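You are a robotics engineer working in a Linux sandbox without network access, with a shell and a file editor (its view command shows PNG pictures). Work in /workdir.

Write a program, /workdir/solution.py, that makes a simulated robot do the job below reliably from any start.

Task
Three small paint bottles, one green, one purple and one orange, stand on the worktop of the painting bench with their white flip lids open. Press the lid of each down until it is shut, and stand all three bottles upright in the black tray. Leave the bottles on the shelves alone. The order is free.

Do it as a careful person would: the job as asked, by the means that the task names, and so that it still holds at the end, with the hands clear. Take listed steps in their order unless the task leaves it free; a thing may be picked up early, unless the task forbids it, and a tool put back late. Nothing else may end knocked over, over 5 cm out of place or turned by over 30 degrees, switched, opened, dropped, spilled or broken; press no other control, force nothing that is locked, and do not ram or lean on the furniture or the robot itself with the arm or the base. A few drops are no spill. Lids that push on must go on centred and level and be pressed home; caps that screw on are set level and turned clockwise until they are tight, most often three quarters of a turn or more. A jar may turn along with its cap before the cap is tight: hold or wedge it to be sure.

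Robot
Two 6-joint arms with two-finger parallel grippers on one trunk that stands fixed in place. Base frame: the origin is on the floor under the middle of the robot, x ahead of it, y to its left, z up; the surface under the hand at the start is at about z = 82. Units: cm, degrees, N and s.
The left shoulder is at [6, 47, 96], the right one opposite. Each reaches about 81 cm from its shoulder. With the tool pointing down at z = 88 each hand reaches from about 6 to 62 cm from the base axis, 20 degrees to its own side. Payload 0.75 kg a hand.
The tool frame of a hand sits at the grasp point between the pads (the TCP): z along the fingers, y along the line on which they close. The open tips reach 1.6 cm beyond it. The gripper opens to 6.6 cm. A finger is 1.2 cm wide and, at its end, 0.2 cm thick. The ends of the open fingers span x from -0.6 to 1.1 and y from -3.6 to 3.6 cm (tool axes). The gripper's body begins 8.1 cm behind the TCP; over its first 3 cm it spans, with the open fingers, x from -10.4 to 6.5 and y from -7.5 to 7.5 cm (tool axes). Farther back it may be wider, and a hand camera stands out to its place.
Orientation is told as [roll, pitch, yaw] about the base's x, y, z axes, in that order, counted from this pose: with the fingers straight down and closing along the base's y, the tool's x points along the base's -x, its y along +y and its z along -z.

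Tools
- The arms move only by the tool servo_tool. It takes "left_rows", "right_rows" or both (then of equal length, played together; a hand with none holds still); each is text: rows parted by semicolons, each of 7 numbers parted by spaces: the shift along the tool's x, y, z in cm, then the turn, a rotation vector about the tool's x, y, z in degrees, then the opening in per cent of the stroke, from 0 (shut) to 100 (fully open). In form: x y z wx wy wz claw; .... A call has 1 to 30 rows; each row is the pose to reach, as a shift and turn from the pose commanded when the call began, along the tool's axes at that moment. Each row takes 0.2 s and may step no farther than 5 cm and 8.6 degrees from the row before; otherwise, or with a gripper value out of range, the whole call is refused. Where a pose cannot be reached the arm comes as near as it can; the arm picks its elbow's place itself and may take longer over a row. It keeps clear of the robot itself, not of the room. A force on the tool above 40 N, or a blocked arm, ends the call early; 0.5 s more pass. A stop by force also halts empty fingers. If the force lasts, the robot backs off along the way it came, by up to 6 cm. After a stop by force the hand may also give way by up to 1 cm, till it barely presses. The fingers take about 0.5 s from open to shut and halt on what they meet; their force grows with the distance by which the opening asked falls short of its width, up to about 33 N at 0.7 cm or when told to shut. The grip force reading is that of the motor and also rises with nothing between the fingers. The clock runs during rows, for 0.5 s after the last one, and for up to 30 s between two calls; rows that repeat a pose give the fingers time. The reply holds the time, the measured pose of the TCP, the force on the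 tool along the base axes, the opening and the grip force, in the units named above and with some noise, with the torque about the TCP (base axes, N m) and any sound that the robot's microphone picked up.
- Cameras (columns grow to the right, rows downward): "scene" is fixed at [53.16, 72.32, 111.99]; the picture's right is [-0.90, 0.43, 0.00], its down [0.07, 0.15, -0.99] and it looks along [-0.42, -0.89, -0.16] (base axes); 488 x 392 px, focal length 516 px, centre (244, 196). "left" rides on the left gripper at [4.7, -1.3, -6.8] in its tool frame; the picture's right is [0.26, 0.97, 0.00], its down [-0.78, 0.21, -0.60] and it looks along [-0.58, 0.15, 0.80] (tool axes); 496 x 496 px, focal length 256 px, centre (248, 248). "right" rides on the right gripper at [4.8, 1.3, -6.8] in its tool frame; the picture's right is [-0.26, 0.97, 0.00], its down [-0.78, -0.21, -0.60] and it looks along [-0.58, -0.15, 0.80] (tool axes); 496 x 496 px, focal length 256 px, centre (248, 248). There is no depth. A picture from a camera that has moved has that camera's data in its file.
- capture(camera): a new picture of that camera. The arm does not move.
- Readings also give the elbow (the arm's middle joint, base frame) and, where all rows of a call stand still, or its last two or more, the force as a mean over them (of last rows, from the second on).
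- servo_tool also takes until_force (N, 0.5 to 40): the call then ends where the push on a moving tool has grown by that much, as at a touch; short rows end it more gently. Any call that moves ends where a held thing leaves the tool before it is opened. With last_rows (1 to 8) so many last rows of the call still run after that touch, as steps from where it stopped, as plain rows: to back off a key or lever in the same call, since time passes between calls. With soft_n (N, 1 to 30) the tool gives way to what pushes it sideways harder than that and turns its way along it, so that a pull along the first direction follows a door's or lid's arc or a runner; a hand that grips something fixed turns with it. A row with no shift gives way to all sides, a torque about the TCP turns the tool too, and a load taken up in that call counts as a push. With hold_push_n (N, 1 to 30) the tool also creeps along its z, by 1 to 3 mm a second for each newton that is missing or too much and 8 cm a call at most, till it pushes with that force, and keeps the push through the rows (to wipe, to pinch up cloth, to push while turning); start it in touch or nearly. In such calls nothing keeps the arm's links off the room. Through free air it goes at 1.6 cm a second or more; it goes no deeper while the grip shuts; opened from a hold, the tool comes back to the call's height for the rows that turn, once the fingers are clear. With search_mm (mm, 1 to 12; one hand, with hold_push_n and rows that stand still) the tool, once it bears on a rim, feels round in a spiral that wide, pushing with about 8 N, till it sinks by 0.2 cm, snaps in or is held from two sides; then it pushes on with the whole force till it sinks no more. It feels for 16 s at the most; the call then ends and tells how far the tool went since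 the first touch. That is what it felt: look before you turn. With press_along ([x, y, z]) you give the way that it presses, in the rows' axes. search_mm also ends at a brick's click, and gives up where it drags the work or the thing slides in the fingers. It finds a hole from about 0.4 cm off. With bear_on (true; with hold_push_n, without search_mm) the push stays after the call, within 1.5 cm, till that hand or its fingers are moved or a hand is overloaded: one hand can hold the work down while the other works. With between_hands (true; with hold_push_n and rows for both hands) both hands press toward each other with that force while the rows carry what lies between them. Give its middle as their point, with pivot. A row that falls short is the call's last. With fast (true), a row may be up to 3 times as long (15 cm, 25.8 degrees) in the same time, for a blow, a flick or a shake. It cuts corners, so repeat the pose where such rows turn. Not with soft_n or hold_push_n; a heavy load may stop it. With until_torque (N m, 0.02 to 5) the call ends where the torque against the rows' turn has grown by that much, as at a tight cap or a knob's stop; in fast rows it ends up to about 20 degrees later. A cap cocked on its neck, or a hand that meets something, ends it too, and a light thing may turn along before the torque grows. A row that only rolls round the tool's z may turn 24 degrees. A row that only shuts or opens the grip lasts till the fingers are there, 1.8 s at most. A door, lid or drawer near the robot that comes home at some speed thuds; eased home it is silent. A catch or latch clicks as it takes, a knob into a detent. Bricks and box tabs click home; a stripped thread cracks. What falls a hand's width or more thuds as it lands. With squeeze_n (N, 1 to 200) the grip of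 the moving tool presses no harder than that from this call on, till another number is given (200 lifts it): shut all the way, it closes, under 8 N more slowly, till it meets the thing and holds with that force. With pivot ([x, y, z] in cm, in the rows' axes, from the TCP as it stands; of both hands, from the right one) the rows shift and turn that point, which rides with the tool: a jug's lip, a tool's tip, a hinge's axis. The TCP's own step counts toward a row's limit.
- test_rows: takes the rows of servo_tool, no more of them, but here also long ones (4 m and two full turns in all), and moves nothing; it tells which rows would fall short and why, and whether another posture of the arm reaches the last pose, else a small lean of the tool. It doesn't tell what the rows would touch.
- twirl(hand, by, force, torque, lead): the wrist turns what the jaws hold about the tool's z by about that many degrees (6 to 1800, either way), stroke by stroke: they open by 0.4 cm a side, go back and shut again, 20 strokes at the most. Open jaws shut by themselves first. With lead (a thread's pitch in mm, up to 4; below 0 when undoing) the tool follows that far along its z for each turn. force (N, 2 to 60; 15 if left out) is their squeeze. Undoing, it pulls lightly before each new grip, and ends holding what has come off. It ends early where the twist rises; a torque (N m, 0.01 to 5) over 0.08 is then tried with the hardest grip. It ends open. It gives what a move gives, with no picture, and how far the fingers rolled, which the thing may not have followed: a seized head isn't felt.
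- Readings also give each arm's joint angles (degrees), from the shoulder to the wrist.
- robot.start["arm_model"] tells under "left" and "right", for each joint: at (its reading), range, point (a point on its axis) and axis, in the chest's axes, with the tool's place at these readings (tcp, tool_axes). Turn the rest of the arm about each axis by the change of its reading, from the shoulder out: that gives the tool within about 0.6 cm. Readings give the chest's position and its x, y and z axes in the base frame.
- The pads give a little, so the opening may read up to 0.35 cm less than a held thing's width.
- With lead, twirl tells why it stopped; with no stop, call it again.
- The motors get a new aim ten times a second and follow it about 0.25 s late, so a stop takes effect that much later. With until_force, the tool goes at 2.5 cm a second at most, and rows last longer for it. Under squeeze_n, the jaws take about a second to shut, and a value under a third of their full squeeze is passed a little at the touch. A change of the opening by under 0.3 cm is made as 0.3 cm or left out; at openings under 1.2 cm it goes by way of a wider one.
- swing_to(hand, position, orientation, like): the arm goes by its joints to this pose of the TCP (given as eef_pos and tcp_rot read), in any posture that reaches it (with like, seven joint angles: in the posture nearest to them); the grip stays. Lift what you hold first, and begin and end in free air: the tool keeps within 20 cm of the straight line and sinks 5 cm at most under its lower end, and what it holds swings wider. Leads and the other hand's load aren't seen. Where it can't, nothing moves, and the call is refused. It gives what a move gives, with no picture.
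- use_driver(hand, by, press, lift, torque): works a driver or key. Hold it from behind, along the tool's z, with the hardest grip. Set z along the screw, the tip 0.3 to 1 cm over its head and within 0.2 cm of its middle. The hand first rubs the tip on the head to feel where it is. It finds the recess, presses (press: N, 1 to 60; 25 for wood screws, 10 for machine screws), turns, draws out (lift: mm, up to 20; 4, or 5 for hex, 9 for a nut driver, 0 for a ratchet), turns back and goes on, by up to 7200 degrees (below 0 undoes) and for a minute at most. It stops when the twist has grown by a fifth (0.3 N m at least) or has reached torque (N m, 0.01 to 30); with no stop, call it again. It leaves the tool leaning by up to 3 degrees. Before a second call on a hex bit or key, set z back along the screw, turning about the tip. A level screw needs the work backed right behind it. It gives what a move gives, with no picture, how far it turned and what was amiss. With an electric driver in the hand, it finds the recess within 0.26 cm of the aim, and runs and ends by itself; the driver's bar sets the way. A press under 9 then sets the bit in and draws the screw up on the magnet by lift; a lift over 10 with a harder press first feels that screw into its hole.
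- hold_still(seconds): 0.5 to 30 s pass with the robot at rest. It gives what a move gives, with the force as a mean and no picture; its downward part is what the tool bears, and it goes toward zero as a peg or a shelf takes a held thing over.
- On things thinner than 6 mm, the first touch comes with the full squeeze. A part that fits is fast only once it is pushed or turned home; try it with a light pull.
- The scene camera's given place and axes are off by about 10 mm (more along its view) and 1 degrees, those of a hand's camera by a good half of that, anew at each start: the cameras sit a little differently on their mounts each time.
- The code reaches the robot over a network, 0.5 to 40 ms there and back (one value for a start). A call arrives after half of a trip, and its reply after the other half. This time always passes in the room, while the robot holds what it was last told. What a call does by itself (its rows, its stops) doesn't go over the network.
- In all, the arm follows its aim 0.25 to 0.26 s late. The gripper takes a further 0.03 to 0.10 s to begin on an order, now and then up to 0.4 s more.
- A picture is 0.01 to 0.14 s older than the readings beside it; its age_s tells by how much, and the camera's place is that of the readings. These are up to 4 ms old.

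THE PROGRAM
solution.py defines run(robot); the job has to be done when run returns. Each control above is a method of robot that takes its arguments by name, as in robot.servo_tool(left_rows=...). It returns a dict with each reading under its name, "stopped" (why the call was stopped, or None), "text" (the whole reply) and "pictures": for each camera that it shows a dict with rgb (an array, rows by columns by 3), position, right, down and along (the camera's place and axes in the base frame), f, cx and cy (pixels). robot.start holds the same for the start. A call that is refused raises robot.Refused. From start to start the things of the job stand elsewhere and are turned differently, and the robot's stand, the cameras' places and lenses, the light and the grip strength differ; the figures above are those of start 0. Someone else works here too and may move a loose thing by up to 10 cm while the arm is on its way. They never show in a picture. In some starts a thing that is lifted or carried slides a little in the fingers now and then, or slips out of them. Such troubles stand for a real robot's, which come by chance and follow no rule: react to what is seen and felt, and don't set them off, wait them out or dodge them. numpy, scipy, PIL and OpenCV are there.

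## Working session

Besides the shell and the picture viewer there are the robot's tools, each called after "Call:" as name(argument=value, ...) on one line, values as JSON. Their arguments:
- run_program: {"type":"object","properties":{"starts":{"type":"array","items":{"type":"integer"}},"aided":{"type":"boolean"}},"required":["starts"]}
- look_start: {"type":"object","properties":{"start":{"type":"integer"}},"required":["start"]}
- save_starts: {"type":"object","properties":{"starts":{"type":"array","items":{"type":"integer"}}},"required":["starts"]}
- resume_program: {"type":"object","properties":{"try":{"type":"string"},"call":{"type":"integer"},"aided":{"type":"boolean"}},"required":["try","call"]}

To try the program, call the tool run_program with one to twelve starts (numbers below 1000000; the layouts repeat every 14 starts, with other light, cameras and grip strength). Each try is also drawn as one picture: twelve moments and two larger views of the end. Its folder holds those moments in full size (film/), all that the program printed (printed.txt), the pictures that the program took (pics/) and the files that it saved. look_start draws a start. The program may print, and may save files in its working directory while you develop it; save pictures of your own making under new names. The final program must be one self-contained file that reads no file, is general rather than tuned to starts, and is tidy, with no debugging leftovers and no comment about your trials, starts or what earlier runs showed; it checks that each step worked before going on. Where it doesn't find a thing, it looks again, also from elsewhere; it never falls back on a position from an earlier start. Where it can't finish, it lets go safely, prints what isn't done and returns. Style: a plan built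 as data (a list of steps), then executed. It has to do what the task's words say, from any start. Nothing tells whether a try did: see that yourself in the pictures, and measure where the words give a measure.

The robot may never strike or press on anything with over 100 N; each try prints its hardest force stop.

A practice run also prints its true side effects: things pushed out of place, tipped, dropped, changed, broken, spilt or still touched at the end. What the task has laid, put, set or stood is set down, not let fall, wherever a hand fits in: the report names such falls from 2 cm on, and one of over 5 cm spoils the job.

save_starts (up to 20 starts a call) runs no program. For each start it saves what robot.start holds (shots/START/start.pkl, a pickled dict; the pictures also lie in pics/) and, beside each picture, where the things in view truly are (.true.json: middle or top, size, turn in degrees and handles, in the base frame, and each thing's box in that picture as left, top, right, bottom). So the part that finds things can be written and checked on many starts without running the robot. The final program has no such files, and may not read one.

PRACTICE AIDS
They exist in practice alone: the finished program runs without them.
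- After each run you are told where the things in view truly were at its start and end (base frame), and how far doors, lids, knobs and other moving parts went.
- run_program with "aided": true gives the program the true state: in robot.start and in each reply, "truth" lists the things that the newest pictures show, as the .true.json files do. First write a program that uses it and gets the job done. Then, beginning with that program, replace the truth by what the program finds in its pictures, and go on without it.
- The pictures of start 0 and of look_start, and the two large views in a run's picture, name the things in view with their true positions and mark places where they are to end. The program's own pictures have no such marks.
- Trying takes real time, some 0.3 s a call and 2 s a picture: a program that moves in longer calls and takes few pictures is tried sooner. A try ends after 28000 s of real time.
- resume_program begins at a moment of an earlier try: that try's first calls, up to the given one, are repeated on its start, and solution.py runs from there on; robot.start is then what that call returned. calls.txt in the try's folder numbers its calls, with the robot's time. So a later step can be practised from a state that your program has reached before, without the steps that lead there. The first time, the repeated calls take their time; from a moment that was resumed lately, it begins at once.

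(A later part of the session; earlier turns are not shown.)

View /workdir/view/m0.png

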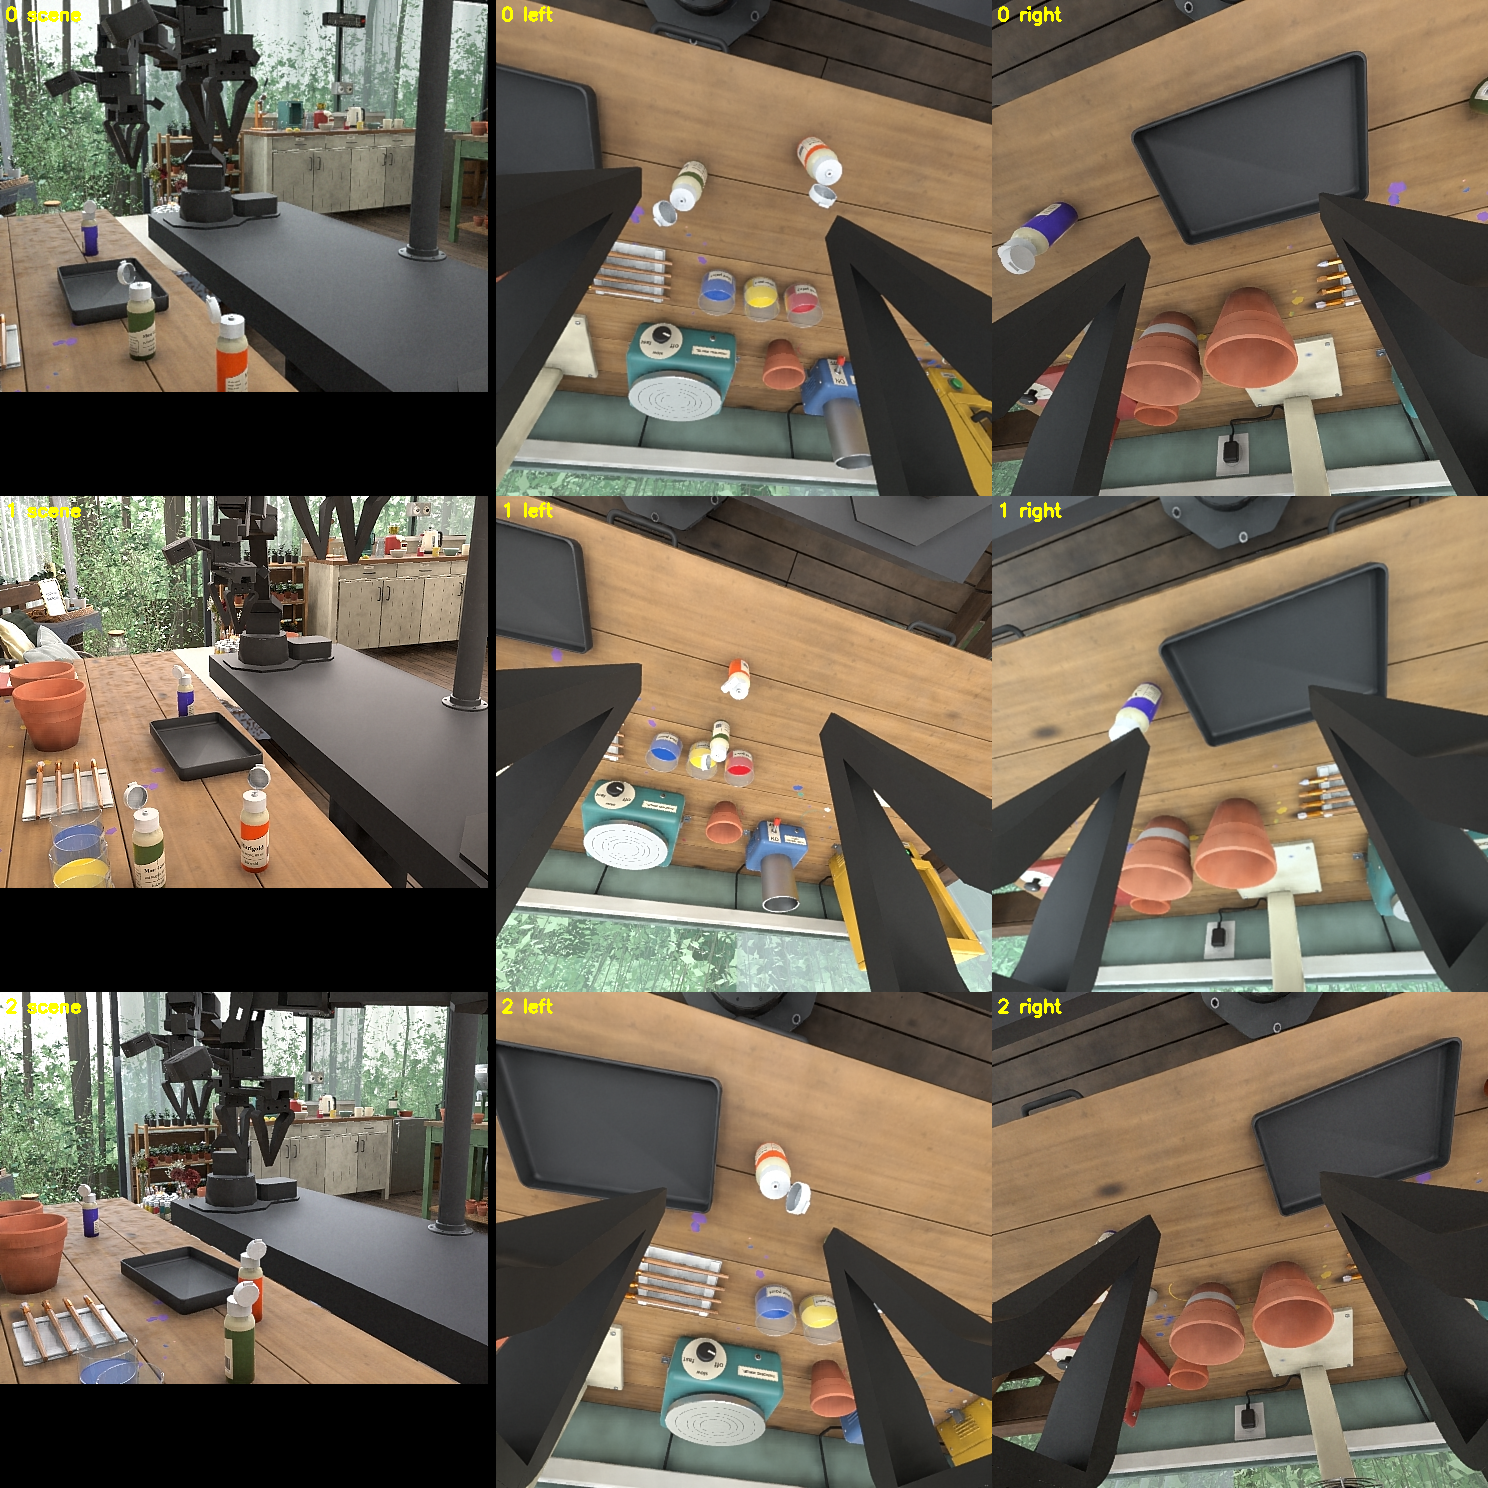

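View /workdir/view/m1.png

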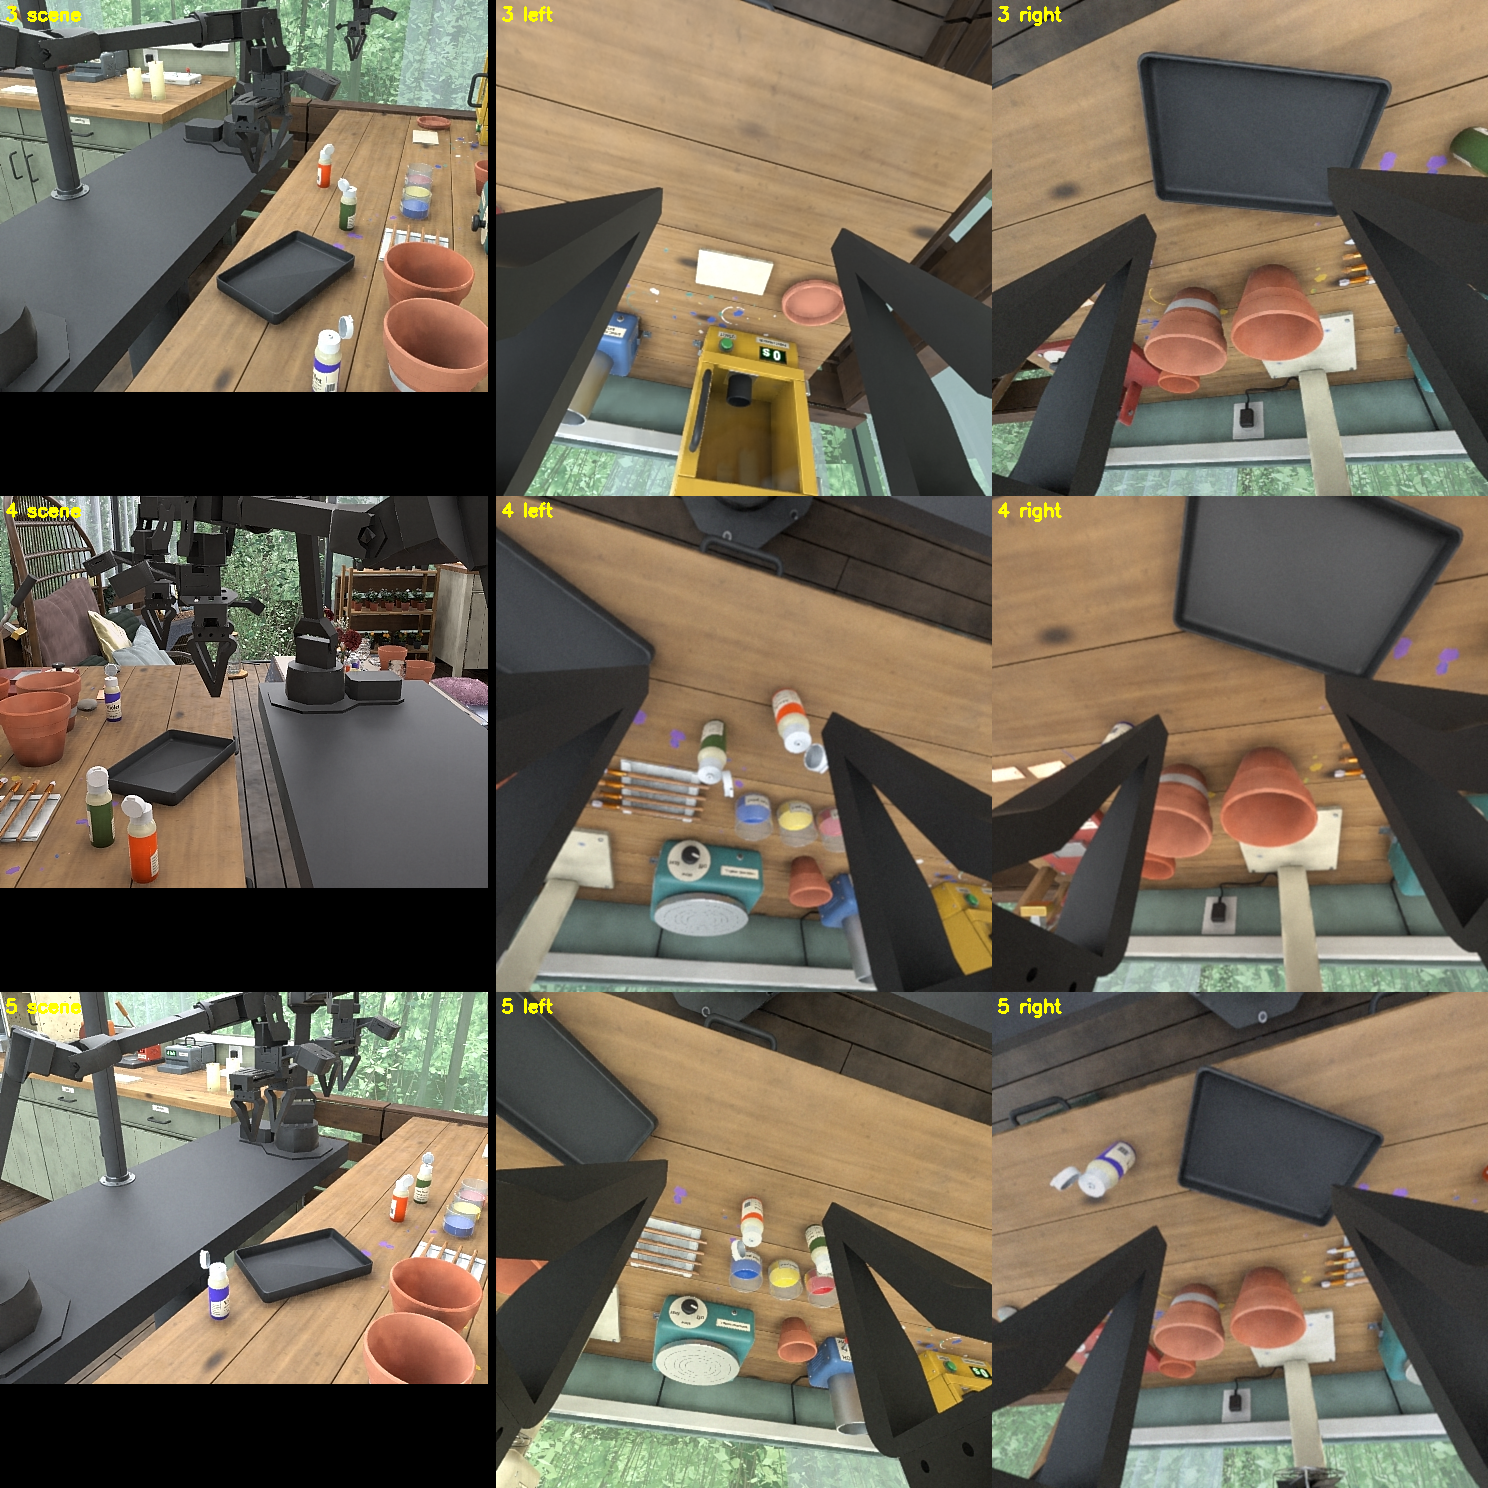

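View /workdir/view/m2.png

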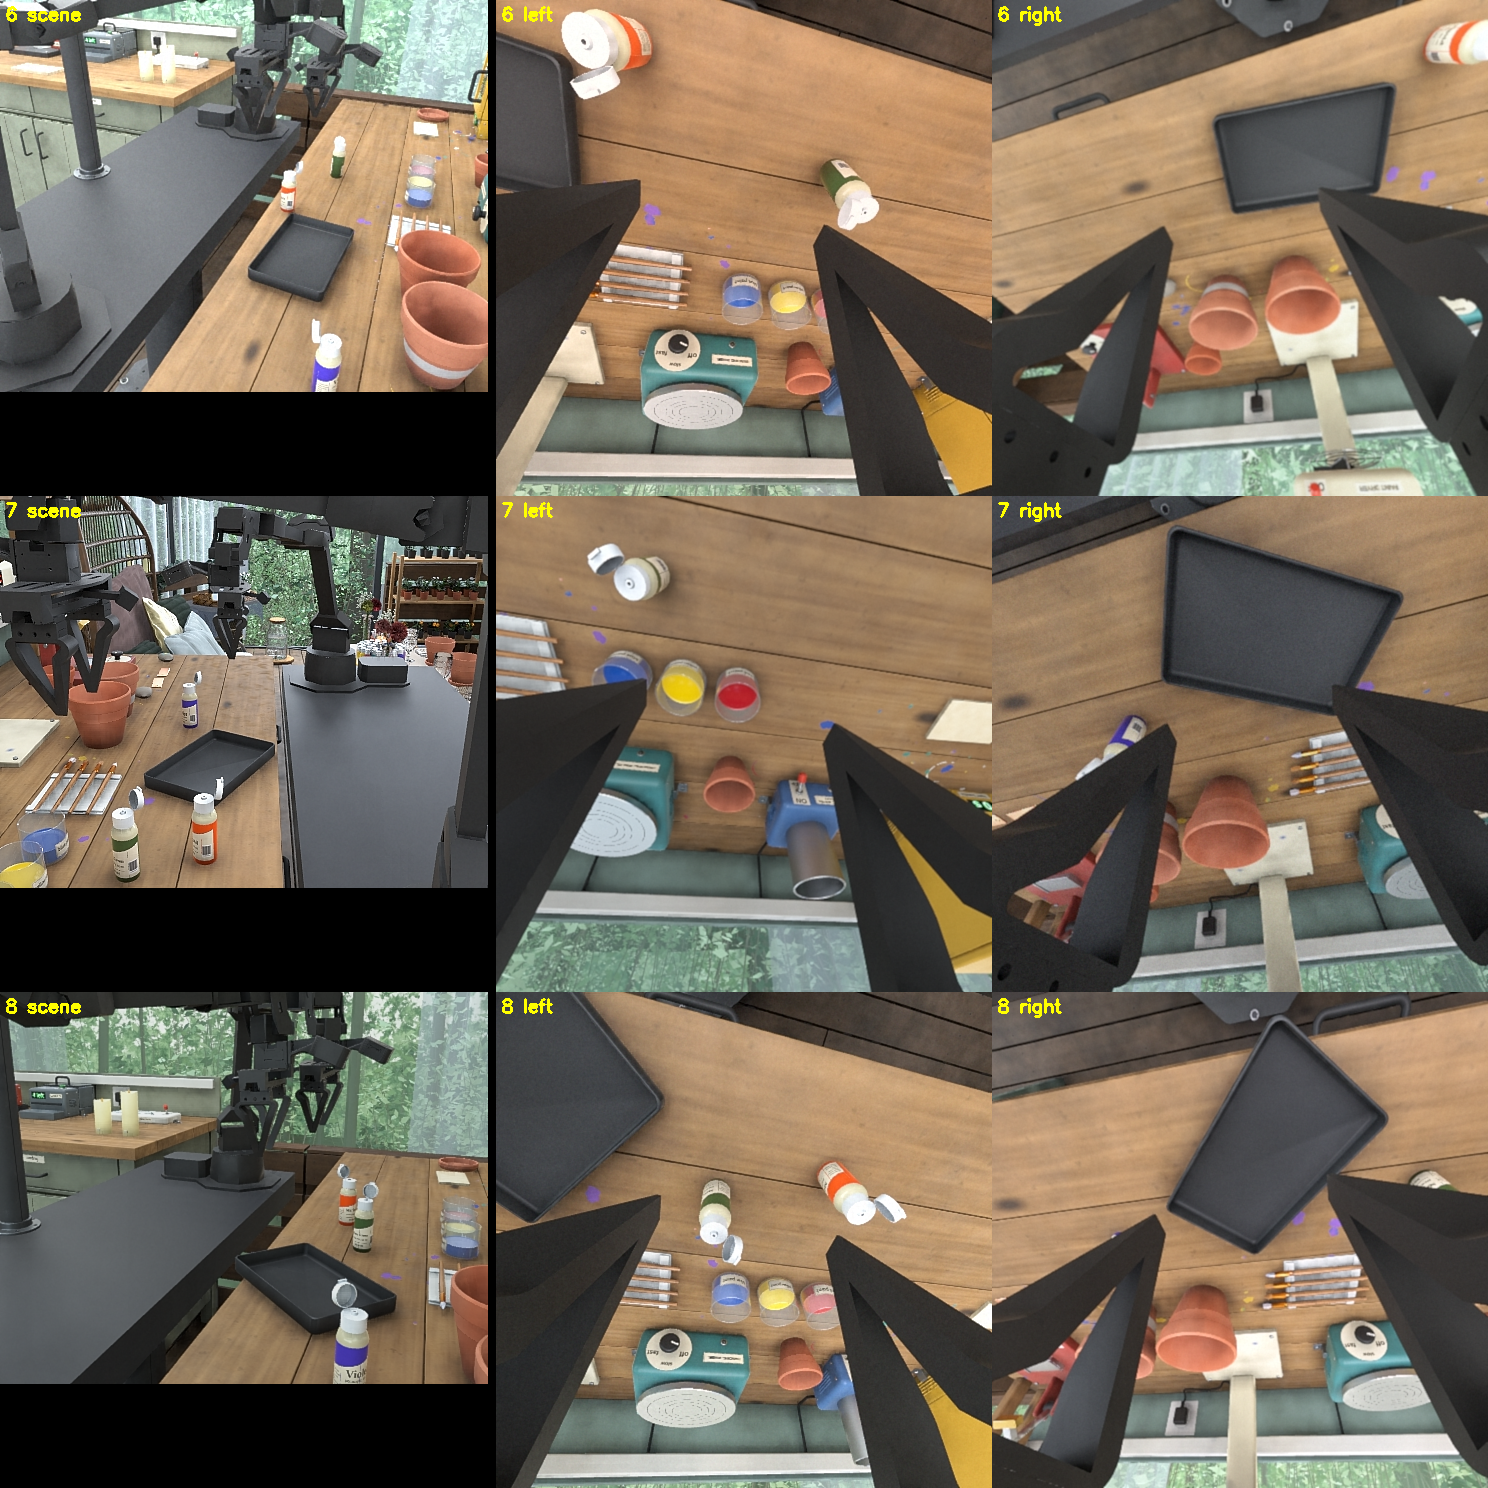

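View /workdir/view/m3.png

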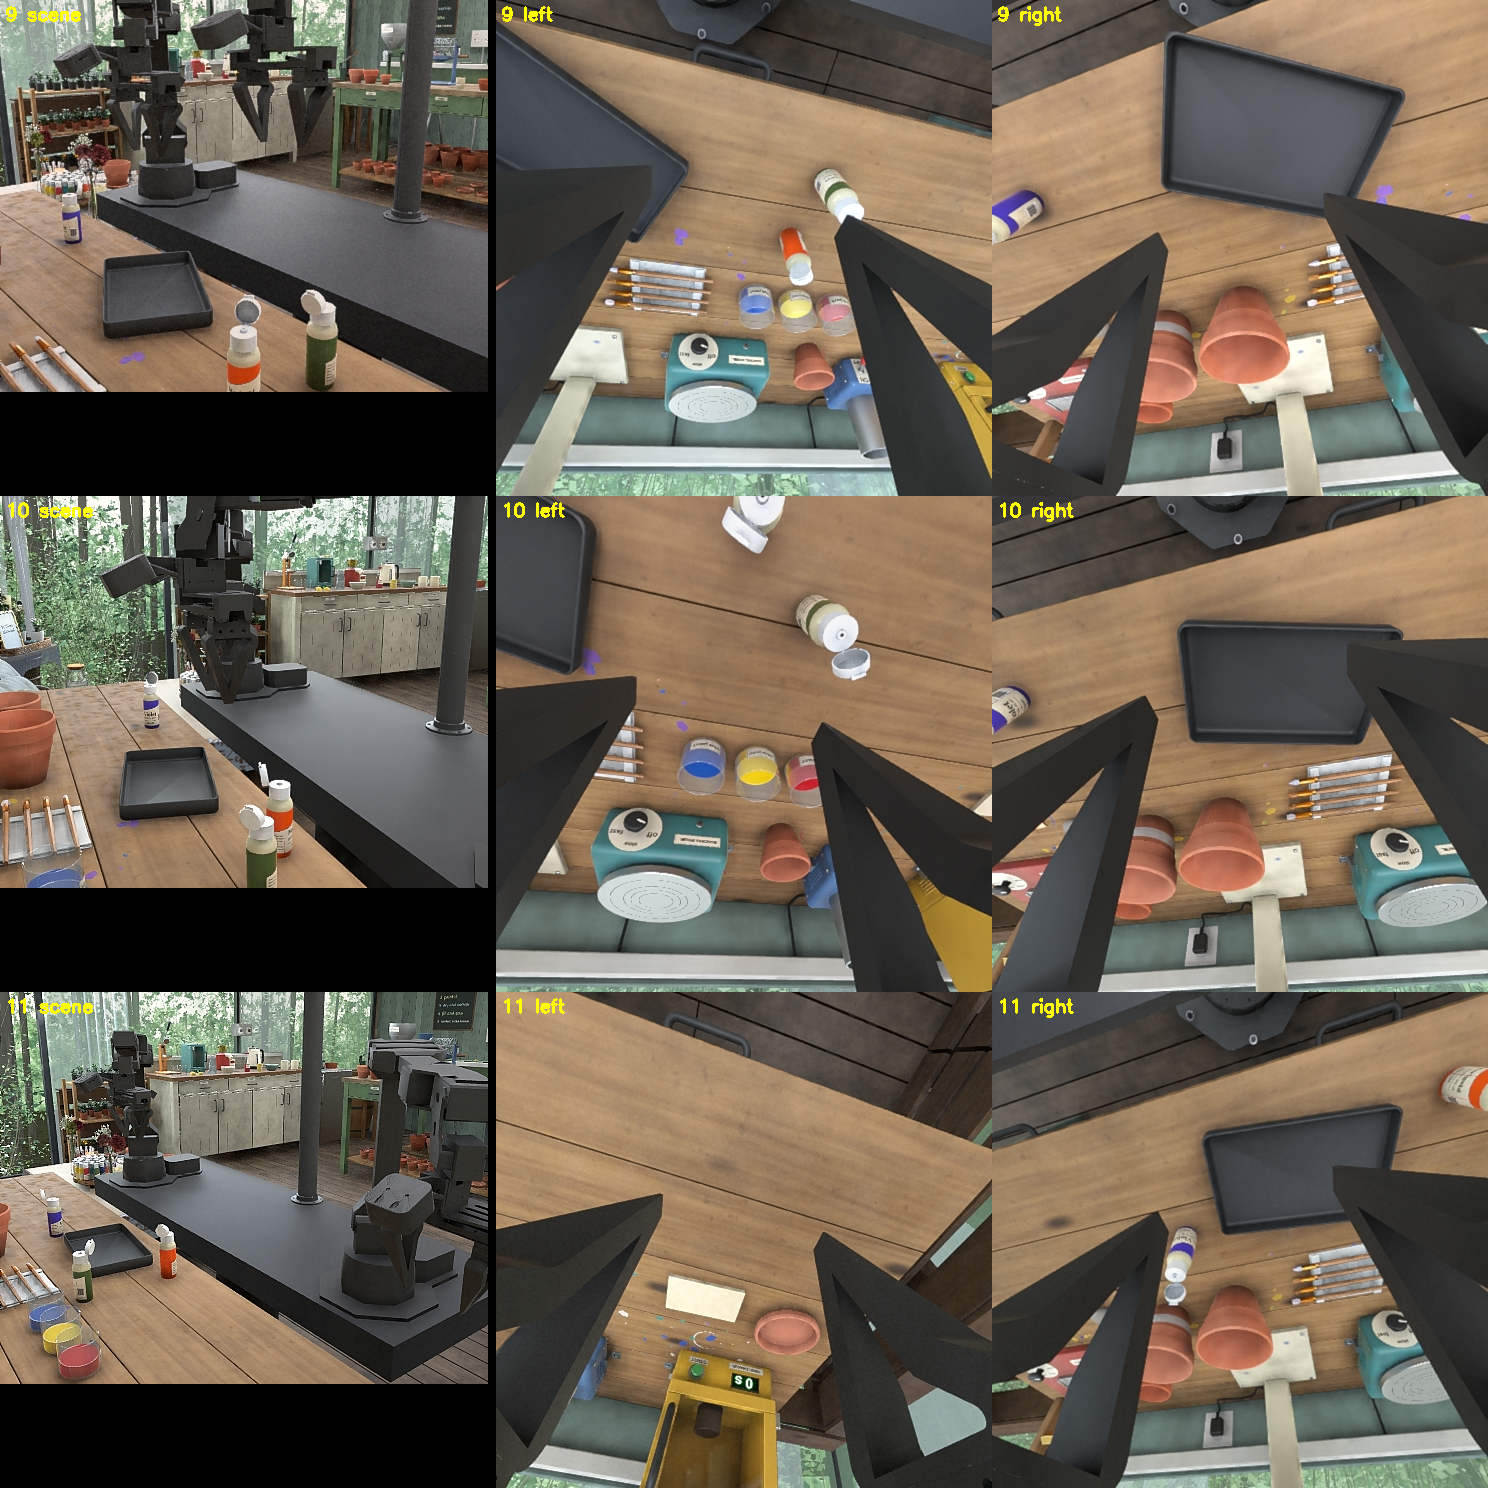

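```bash
cd /workdir; mkdir -p dev; cat > dev/explib.py <<'E'
import math, time, pickle
import numpy as np, cv2
from scipy.spatial.transform import Rotation as Rot
R0=np.diag([-1.,1.,-1.])
def rot_of(rpy): return Rot.from_euler('xyz',rpy,degrees=True).as_matrix()@R0
def rpy_of(R): return Rot.from_matrix(R@R0).as_euler('xyz',degrees=True)
class Arm:
    def __init__(s,robot,side):
        s.robot=robot; s.side=side; s.read(robot.start); s.cp=s.p.copy(); s.cR=s.R.copy(); s.claw=100
    def read(s,r):
        s.r=r; s.p=np.array(r[s.side+'_eef_pos']); s.R=rot_of(r[s.side+'_tcp_rot']); s.f=np.array(r[s.side+'_contact_force']); s.w=r[s.side+'_gripper_width']
    def rows(s,poses,claw):
        out=[]
        for p,R in poses:
            d=s.cR.T@(p-s.cp); w=Rot.from_matrix(s.cR.T@R).as_rotvec(degrees=True)
            out.append(' '.join(f'{v:.3f}' for v in [*d,*w,claw]))
        return '; '.join(out)
    def go(s,p,R=None,claw=None,step=3.0,turn=7.0,hold=0,**kw):
        p=np.array(p,float); R=s.cR if R is None else R
        if claw is not None: s.claw=claw
        w=Rot.from_matrix(s.cR.T@R).as_rotvec()
        n=max(1,math.ceil(np.linalg.norm(p-s.cp)/step),math.ceil(np.degrees(np.linalg.norm(w))/turn))
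        poses=[(s.cp+(p-s.cp)*k/n, s.cR@Rot.from_rotvec(w*k/n).as_matrix()) for k in range(1,n+1)]
        poses+=[poses[-1]]*hold
        while poses:
            ch,poses=poses[:30],poses[30:]
            t=time.time()
            r=s.robot.servo_tool(**{s.side+'_rows':s.rows(ch,s.claw)},**kw)
            s.cp,s.cR=ch[-1]; s.read(r)
            print(f"go {s.side} t={r['time']} cmd={s.cp.round(2)} {rpy_of(s.cR).round(1)} got={s.p} {r[s.side+'_tcp_rot']} f={s.f} w={s.w} stop={r['stopped']} pics={list(r.get('pictures',{}))} rt={time.time()-t:.1f}")
            if r['stopped']: break
        return r
def show_truth(r,near=None,names=('lid','bottle')):
    for t in r.get('truth',[]) if isinstance(r.get('truth',[]),list) else r['truth']['things']:
        if any(n in t['name'] for n in names) and (near is None or np.hypot(*(np.array(t['centre'][:2])-near[:2]))<6):
            print('   T',t['name'],t['centre'],t.get('now'),t.get('tilt'),t.get('yaw'))
E
cat > dev/e1.py <<'E'
def run(robot):
    print(type(robot.start['truth']), str(robot.start['truth'])[:600])
    print([m for m in dir(robot) if not m.startswith('_')])
    L=Arm(robot,'left')
    b=np.array([32.4,27.7,91.1])
    r=L.go(b+[0,0,12],rot_of([0,0,0]))
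    print(r['text']); print(r.keys())
    r=robot.capture(camera='left'); print(r['text']); print(r.keys())
    r=L.go(b+[0,0,7]); r=robot.capture(camera='left')
    r=L.go(b+[0,0,7],claw=0,hold=3); r=robot.capture(camera='left')
    r=L.go(b+[5,0,7]); r=robot.capture(camera='left')
    r=L.go(b+[5,0,4.0]); r=robot.capture(camera='left');r=robot.capture(camera='scene'); show_truth(r,b)
    for x in [4,3,2,1,0,-1]:
        r=L.go(b+[x,0,4.0],step=0.3); r=robot.capture(camera='left'); show_truth(r,b)
    r=robot.capture(camera='scene')
    r=L.go(b+[-0.3,0,4.0],step=0.3)
    r=L.go(b+[-0.3,0,0.0],step=0.2,until_force=15); print(r['text']); r=robot.capture(camera='left'); show_truth(r,b)
    r=robot.capture(camera='scene')
    L.cp=L.p.copy()
    r=L.go(b+[0,0,8],step=1); r=robot.capture(camera='left'); show_truth(r,b)
E
cat dev/explib.py dev/e1.py > solution.py
```

```text
(no output)
```

Call:
run_program(starts=[0], aided=true)

```text
start 0: the program ran to its end; ended at 21 s after 30 calls; force stops 0; side effects: settled paint tipped; picture: runs/002_start0/film.png
truly, at the start (base frame, cm): flip lid middle [39.6, 12.5, 92.4], turned to 100.0 degrees (shut 0.0, open 150.0); settled paint bottle middle [38.3, 13.9, 86.5], turned -138.0 degrees; block tray top [37.9, -8.9, 82.4], turned -90.0 degrees; flip lid middle [36.9, -31.5, 92.4], turned to 100.0 degrees (shut 0.0, open 150.0); settled paint bottle middle [36.9, -33.4, 86.5], turned 1.0 degrees; flip lid middle [34.3, 27.5, 92.4], turned to 100.0 degrees (shut 0.0, open 150.0); settled paint bottle middle [32.4, 27.7, 86.5], turned -96.0 degrees; soil block tray middle [37.9, -8.9, 83.2], turned -90.0 degrees; medium clay pot middle [59.5, -16.0, 87.3], turned 148.0 degrees; wide paint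 brush middle [53.8, 3.7, 83.1], turned 0.0 degrees; wide paint brush middle [56.5, 3.5, 83.1], turned 0.0 degrees; wide paint brush middle [59.2, 3.3, 83.1], turned 0.0 degrees; ceramic brush rest middle [58.0, 4.5, 82.3], turned -90.0 degrees; blue paint jar middle [57.0, 20.0, 84.6], turned -90.0 degrees; wide paint brush middle [61.9, 3.1, 83.1], turned 0.0 degrees; banded clay pot middle [61.0, -30.0, 87.3], turned -91.0 degrees
truly, at the end (base frame, cm): flip lid middle [39.6, 12.5, 92.4], turned to 100.0 degrees (shut 0.0, open 150.0); settled paint bottle middle [38.3, 13.9, 86.5], turned -138.0 degrees; block tray top [37.9, -8.9, 82.4], turned -90.0 degrees; flip lid middle [36.9, -31.5, 92.4], turned to 100.0 degrees (shut 0.0, open 150.0); settled paint bottle middle [36.9, -33.4, 86.5], turned 1.0 degrees; settled paint bottle middle [28.5, 23.4, 83.6], turned 110.0 degrees; soil block tray middle [37.9, -8.9, 83.2], turned -90.0 degrees; red paint jar middle [57.0, 35.0, 84.6], turned -90.0 degrees; medium clay pot middle [59.5, -16.0, 87.3], turned 148.0 degrees; wide paint brush middle [53.8, 3.7, 83.1], turned 0.0 degrees; wide paint brush middle [56.5, 3.5, 83.1], turned 0.0 degrees; wide paint brush middle [59.2, 3.3, 83.1], turned 0.0 degrees; ceramic brush rest middle [58.0, 4.5, 82.3], turned -90.0 degrees; wide paint brush middle [61.9, 3.1, 83.1], turned 0.0 degrees; banded clay pot middle [61.0, -30.0, 87.3], turned -91.0 degrees; small clay pot middle [73.0, 36.0, 85.7], turned -50.0 degrees
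truly, parts that move: flip lid turns from 0 (shut) to 150 (open) degrees: 100 at the start, 100 to 100 on the way, 100 at the end; flip lid turns from 0 (shut) to 150 (open) degrees: 100 at the start, 100 to 100 on the way, 100 at the end; flip lid turns from 0 (shut) to 150 (open) degrees: 100 at the start, 100 to 100 on the way, 100 at the end; flip lid turns from 0 (shut) to 150 (open) degrees: 100 at the start, 100 to 100 on the way, 100 at the end; flip lid turns from 0 (shut) to 150 (open) degrees: 116.6 at the start, 116.6 to 116.6 on the way, 116.6 at the end; flip lid turns from 0 (shut) to 150 (open) degrees: 127.4 at the start, 127.4 to 127.4 on the way, 127.4 at the end; flip lid turns from 0 (shut) to 150 (open) degrees: 130.6 at the start, 130.6 to 130.6 on the way, 130.6 at the end; flip lid turns from 0 (shut) to 150 (open) degrees: 130.6 at the start, 130.6 to 130.6 on the way, 130.6 at the end
4] 100.0 None None
   T settled paint bottle [32.4, 27.7, 86.5] None 0 -96.0
go left t=8.3 cmd=[35.4 27.7 95.1] [ 0.  0. -0.] got=[35.52 27.73 94.57] [0.3, 0.8, 0.1] f=[14.2 -7.7  1.3] w=0.0 stop=None pics=[] rt=3.3
   T flip lid [33.8, 27.5, 92.5] 100.0 None None
   T settled paint bottle [32.2, 27.7, 86.6] None 3 -96.0
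go left t=9.6 cmd=[34.4 27.7 95.1] [ 0.  0. -0.] got=[34.53 27.72 94.65] [0.2, 0.7, 0.1] f=[11.6 -7.   1.3] w=0.0 stop=None pics=[] rt=3.3
   T flip lid [32.6, 27.5, 92.7] 116.6 None None
   T settled paint bottle [31.5, 27.7, 86.8] None 11 -96.0
go left t=11.0 cmd=[33.4 27.7 95.1] [ 0.  0. -0.] got=[33.51 27.71 94.63] [0.3, 0.7, 0.1] f=[13.5 -7.8  0.4] w=0.0 stop=None pics=[] rt=4.0
   T flip lid [31.5, 27.5, 92.7] 127.4 None None
   T settled paint bottle [30.9, 27.7, 86.8] None 18 -96.0
go left t=12.3 cmd=[32.4 27.7 95.1] [ 0.  0. -0.] got=[32.56 27.61 94.67] [0.2, 0.7, 0.1] f=[12.1 -7.2  0.2] w=0.0 stop=None pics=[] rt=3.5
   T settled paint bottle [27.8, 25.5, 83.6] None 90 -69.0
go left t=13.6 cmd=[31.4 27.7 95.1] [ 0.  0. -0.] got=[31.53 27.66 94.69] [0.2, 0.7, 0.1] f=[12.9 -7.6  1. ] w=0.0 stop=None pics=[] rt=3.1
   T settled paint bottle [28.5, 23.4, 83.6] None 90 110.0
go left t=14.7 cmd=[32.1 27.7 95.1] [ 0.  0. -0.] got=[31.82 27.73 94.83] [0.0, 0.4, 0.1] f=[-5.   1.7 -4.9] w=0.0 stop=None pics=[] rt=2.4
go left t=19.2 cmd=[32.1 27.7 91.1] [ 0.  0. -0.] got=[32.26 27.5  91.68] [-0.7, -0.6, 0.1] f=[ 1.2 -1.3  6.4] w=0.0 stop=None pics=[] rt=9.7
time: 19.2
left_eef_pos: [32.26, 27.5, 91.68]
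left_tcp_rot: [-0.7, -0.6, 0.1]
left_contact_force: [1.2, -1.3, 6.4]
left_moment: [0.22, 0.35, -0.01]
left_gripper_width: 0.0
left_grasp_force: 25.7
left_joint angles: [36.5, 0.2, 0.0, 118.3, 0.3, 60.7, 36.4]
left_elbow: [10.89, 43.39, 126.0]
right_eef_pos: [34.03, -9.56, 104.16]
right_tcp_rot: [-0.6, 0.2, 0.2]
right_contact_force: [1.4, 2.3, 1.4]
right_moment: [-0.06, 0.11, -0.02]
right_gripper_width: 6.6
right_grasp_force: 0.1
right_joint angles: [53.2, 22.8, 0.0, 61.9, -0.2, 95.9, 53.0]
right_elbow: [16.19, -33.32, 121.39]
left joints allow a turn about the tool's z of: [210.0, -140.0]
chest position: [-0.01, -0.01, 96.01]
chest axes: [[1.0, 0.0, 0.0], [0.0, 1.0, 0.0], [0.0, 0.0, 1.0]]
   T settled paint bottle [28.5, 23.4, 83.6] None 90 110.0
go left t=21.4 cmd=[32.4 27.7 99.1] [ 0.  0. -0.] got=[32.06 27.86 97.71] [0.5, 1.1, 0.1] f=[ 1.8 -1.5 -9. ] w=0.0 stop=None pics=[] rt=4.8
   T settled paint bottle [28.5, 23.4, 83.6] None 90 110.0
```

```bash
cd /workdir/runs/002_start0; ls . pics film; head -60 printed.txt | cut -c1-400; head -20 calls.txt | cut -c1-200
```

```text
.:
calls.txt
film
film.png
pics
printed.txt
solution.py

film:
00_0s.png
01_6s.png
02_6s.png
03_6s.png
04_11s.png
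05_11s.png
06_14s.png
07_14s.png
08_19s.png
09_19s.png
10_19s.png
11_21s.png

pics:
000_left.json
000_left.png
000_right.json
000_right.png
000_scene.json
000_scene.png
002_left.json
002_left.png
004_left.json
004_left.png
006_left.json
006_left.png
008_left.json
008_left.png
011_left.json
011_left.png
012_scene.json
012_scene.png
014_left.json
014_left.png
016_left.json
016_left.png
018_left.json
018_left.png
021_left.json
021_left.png
023_left.json
023_left.png
025_left.json
025_left.png
026_scene.json
026_scene.png
030_left.json
030_left.png
031_scene.json
031_scene.png
033_left.json
033_left.png
<class 'list'> [{'name': 'flip lid', 'centre': [39.6, 12.5, 92.4], 'handles': [[39.9, 12.1, 93.7]], 'moves': 'turns', 'axis': [0.74, 0.67, 0.0], 'pivot': [39.2, 12.9, 91.1], 'now': 100.0, 'shut_open': [0.0, 150.0]}, {'name': 'settled paint bottle', 'centre': [38.3, 13.9, 86.5], 'size': [3.2, 3.2, 9.1], 'yaw': -138.0, 'tilt': 0, 'foot_top_z': [82.0, 91.1]}, {'name': 'block tray', 'top': [37.9, -8.9
['Refused', 'start']
go left t=1.4 cmd=[ 32.4  27.7 103.1] [ 0.  0. -0.] got=[ 32.44  27.46 102.86] [0.6, 0.9, 0.1] f=[11.4 -8.9  3.4] w=6.6 stop=None pics=[] rt=3.3
time: 1.4
left_eef_pos: [32.44, 27.46, 102.86]
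left_tcp_rot: [0.6, 0.9, 0.1]
left_contact_force: [11.4, -8.9, 3.4]
left_moment: [0.25, 0.23, 0.04]
left_gripper_width: 6.6
left_grasp_force: 0.0
left_joint angles: [36.4, -4.7, 0.0, 101.5, 0.1, 84.2, 36.4]
left_elbow: [8.8, 44.9, 126.39]
right_eef_pos: [34.06, -9.58, 104.2]
right_tcp_rot: [-0.6, 0.3, 0.1]
right_contact_force: [3.7, 4.7, 4.7]
right_moment: [-0.27, 0.3, 0.02]
right_gripper_width: 6.6
right_grasp_force: 0.1
right_joint angles: [53.2, 22.8, 0.0, 61.8, -0.1, 96.0, 53.0]
right_elbow: [16.29, -33.32, 121.29]
left joints allow a turn about the tool's z of: [210.0, -140.0]
chest position: [-0.01, -0.01, 96.01]
chest axes: [[1.0, 0.0, 0.0], [0.0, 1.0, 0.0], [0.0, 0.0, 1.0]]
dict_keys(['stopped', 'text', 'time', 'left_eef_pos', 'left_tcp_rot', 'left_contact_force', 'left_moment', 'left_gripper_width', 'left_grasp_force', 'left_joint angles', 'left_elbow', 'right_eef_pos', 'right_tcp_rot', 'right_contact_force', 'right_moment', 'right_gripper_width', 'right_grasp_force', 'right_joint angles', 'right_elbow', "left joints allow a turn about the tool's z of", 'chest posit
taken
dict_keys(['stopped', 'text', 'taken', 'truth', 'pictures'])
go left t=2.3 cmd=[32.4 27.7 98.1] [ 0.  0. -0.] got=[32.37 27.66 98.93] [-0.4, -0.5, 0.1] f=[ 1.4 -1.1  6.8] w=6.6 stop=None pics=[] rt=2.3
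go left t=4.0 cmd=[32.4 27.7 98.1] [ 0.  0. -0.] got=[32.37 27.66 98.71] [-0.6, -0.5, 0.0] f=[ 1.  -0.7  6.4] w=0.0 stop=None pics=[] rt=3.7
go left t=4.9 cmd=[37.4 27.7 98.1] [ 0.  0. -0.] got=[37.03 27.74 98.4 ] [-0.5, -0.5, 0.0] f=[-9.7  6.2 -4.5] w=0.0 stop=None pics=[] rt=2.3
go left t=5.6 cmd=[37.4 27.7 95.1] [ 0.  0. -0.] got=[37.4  27.58 95.86] [-0.6, -0.7, 0.0] f=[ 0.9 -0.7  6.7] w=0.0 stop=None pics=[] rt=1.9
   T flip lid [34.3, 27.5, 92.4] 100.0 None None
   T settled paint bottle [32.4, 27.7, 86.5] None 0 -96.0
go left t=7.0 cmd=[36.4 27.7 95.1] [ 0.  0. -0.] got=[36.51 27.7  94.8 ] [0.0, 0.4, 0.0] f=[10.8 -4.9  1.7] w=0.0 stop=None pics=[] rt=3.0
   T flip lid [34.3, 27.5, 92.4] 100.0 None None
   T settled paint bottle [32.4, 27.7, 86.5] None 0 -96.0
go left t=8.3 cmd=[35.4 27.7 95.1] [ 0.  0. -0.] got=[35.52 27.73 94.57] [0.3, 0.8, 0.1] f=[14.2 -7.7  1.3] w=0.0 stop=None pics=[] rt=3.3
   T flip lid [33.8, 27.5, 92.5] 100.0 None None
   T settled paint bottle [32.2, 27.7, 86.6] None 3 -96.0
go left t=9.6 cmd=[34.4 27.7 95.1] [ 0.  0. -0.] got=[34.53 27.72 94.65] [0.2, 0.7, 0.1] f=[11.6 -7.   1.3] w=0.0 stop=None pics=[] rt=3.3
   T flip lid [32.6, 27.5, 92.7] 116.6 None None
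   T settled paint bottle [31.5, 27.7, 86.8] None 11 -96.0
go left t=11.0 cmd=[33.4 27.7 95.1] [ 0.  0. -0.] got=[33.51 27.71 94.63] [0.3, 0.7, 0.1] f=[13.5 -7.8  0.4] w=0.0 stop=None pics=[] rt=4.0
   T flip lid [31.5, 27.5, 92.7] 127.4 None None
   T settled paint bottle [30.9, 27.7, 86.8] None 18 -96.0
go left t=12.3 cmd=[32.4 27.7 95.1] [ 0.  0. -0.] got=[32.56 27.61 94.67] [0.2, 0.7, 0.1] f=[12.1 -7.2  0.2] w=0.0 stop=None pics=[] rt=3.5
   T settled paint bottle [27.8, 25.5, 83.6] None 90 -69.0
go left t=13.6 cmd=[31.4 27.7 95.1] [ 0.  0. -0.] got=[31.53 27.66 94.69] [0.2, 0.7, 0.1] f=[12.9 -7.6  1. ] w=0.0 stop=None pics=[] rt=3.1
   T settled paint bottle [28.5, 23.4, 83.6] None 90 110.0
go left t=14.7 cmd=[32.1 27.7 95.1] [ 0.  0. -0.] got=[31.82 27.73 94.83] [0.0, 0.4, 0.1] f=[-5.   1.7 -4.9] w=0.0 stop=None pics=[] rt=2.4
go left t=19.2 cmd=[32.1 27.7 91.1] [ 0.  0. -0.] got=[32.26 27.5  91.68] [-0.7, -0.6, 0.1] f=[ 1.2 -1.3  6.4] w=0.0 stop=None pics=[] rt=9.7
time: 19.2
left_eef_pos: [32.26, 27.5, 91.68]
left_tcp_rot: [-0.7, -0.6, 0.1]
left_contact_force: [1.2, -1.3, 6.4]
left_moment: [0.22, 0.35, -0.01]
left_gripper_width: 0.0
left_grasp_force: 25.7
left_joint angles: [36.5, 0.2, 0.0, 118.3, 0.3, 60.7, 36.4]
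left_elbow: [10.89, 43.39, 126.0]
right_eef_pos: [34.03, -9.56, 104.16]
1 1.4 s servo_tool
2 1.4 s capture
3 2.3 s servo_tool
4 2.3 s capture
5 4.0 s servo_tool
6 4.0 s capture
7 4.9 s servo_tool
8 4.9 s capture
9 5.6 s servo_tool
10 5.7 s capture
11 5.7 s capture
12 7.0 s servo_tool
13 7.0 s capture
14 8.3 s servo_tool
15 8.3 s capture
16 9.6 s servo_tool
17 9.6 s capture
18 11.0 s servo_tool
19 11.0 s capture
20 12.3 s servo_tool
```

View /workdir/runs/002_start0/film.png

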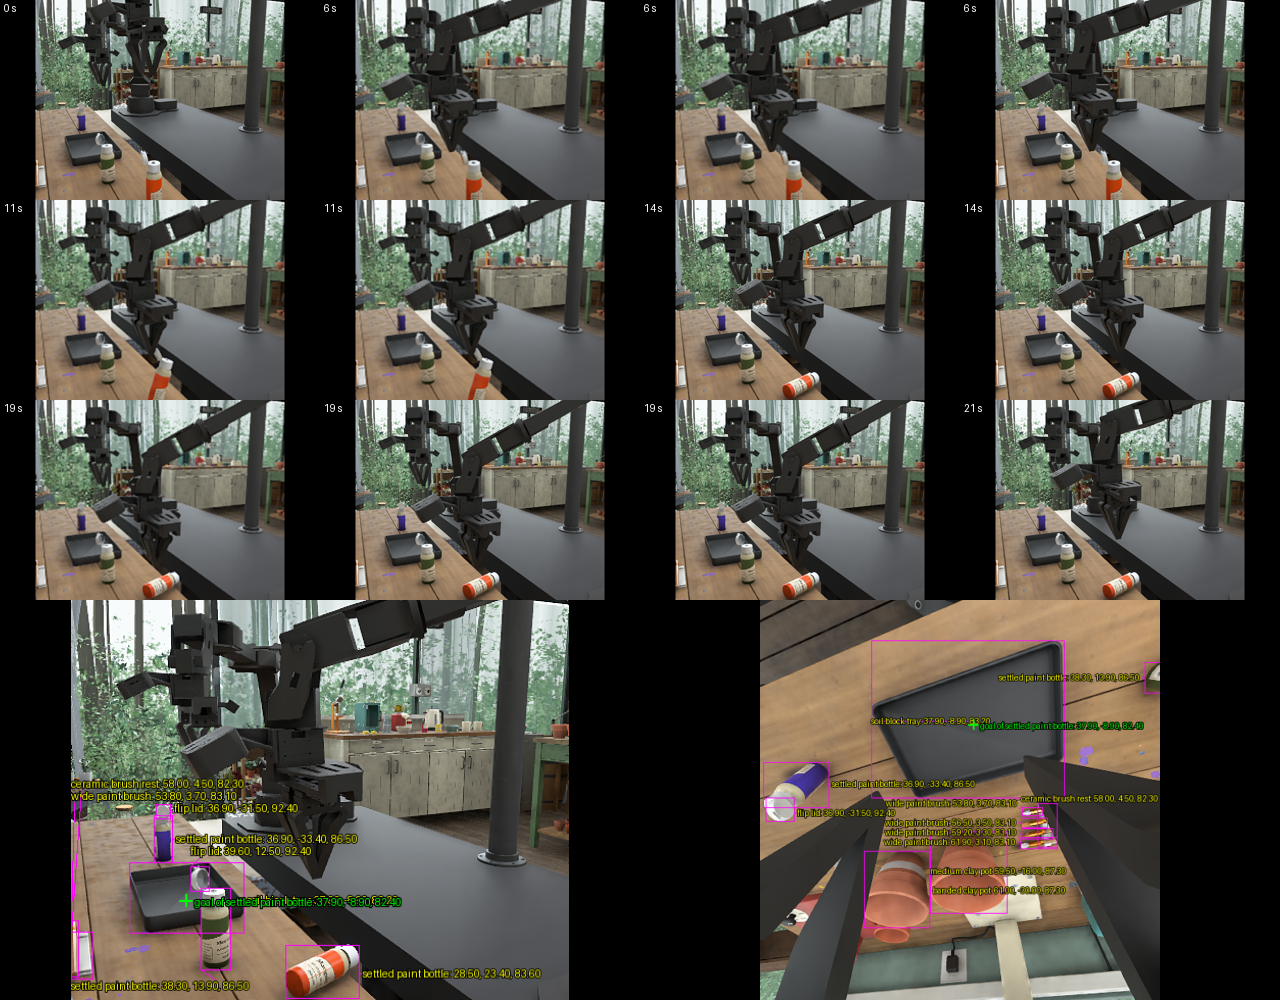

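```bash
cd /workdir; cat > dev/mosaic.py <<'E'
import sys,cv2,numpy as np,os
def mosaic(files,out,cols=3,size=496,crop=None):
    ims=[]
    for f in files:
        im=cv2.imread(f)
        if crop: im=im[crop[1]:crop[3],crop[0]:crop[2]]
        s=size/max(im.shape[:2]); im=cv2.resize(im,None,fx=s,fy=s,interpolation=cv2.INTER_CUBIC if s>1 else cv2.INTER_AREA)
        o=np.zeros((size,size,3),np.uint8); o[:im.shape[0],:im.shape[1]]=im[:size,:size]
        cv2.putText(o,os.path.basename(f)[:-4],(4,14),0,0.45,(0,255,255),1); ims.append(o)
    while len(ims)%cols: ims.append(ims[0]*0)
    cv2.imwrite(out,np.vstack([np.hstack(ims[i:i+cols]) for i in range(0,len(ims),cols)]))
if __name__=='__main__':
    import argparse
    a=argparse.ArgumentParser(); a.add_argument('files',nargs='+'); a.add_argument('-o',default='/workdir/view/a.png'); a.add_argument('-c',type=int,default=3); a.add_argument('-s',type=int,default=420); a.add_argument('--crop',type=int,nargs=4)
    a=a.parse_args(); mosaic(a.files,a.o,a.c,a.s,a.crop)
E
cd runs/002_start0/pics; python3 ../../../dev/mosaic.py 002_left.png 004_left.png 006_left.png 008_left.png 011_left.png 014_left.png 016_left.png 018_left.png 021_left.png
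```

```text
(no output)
```

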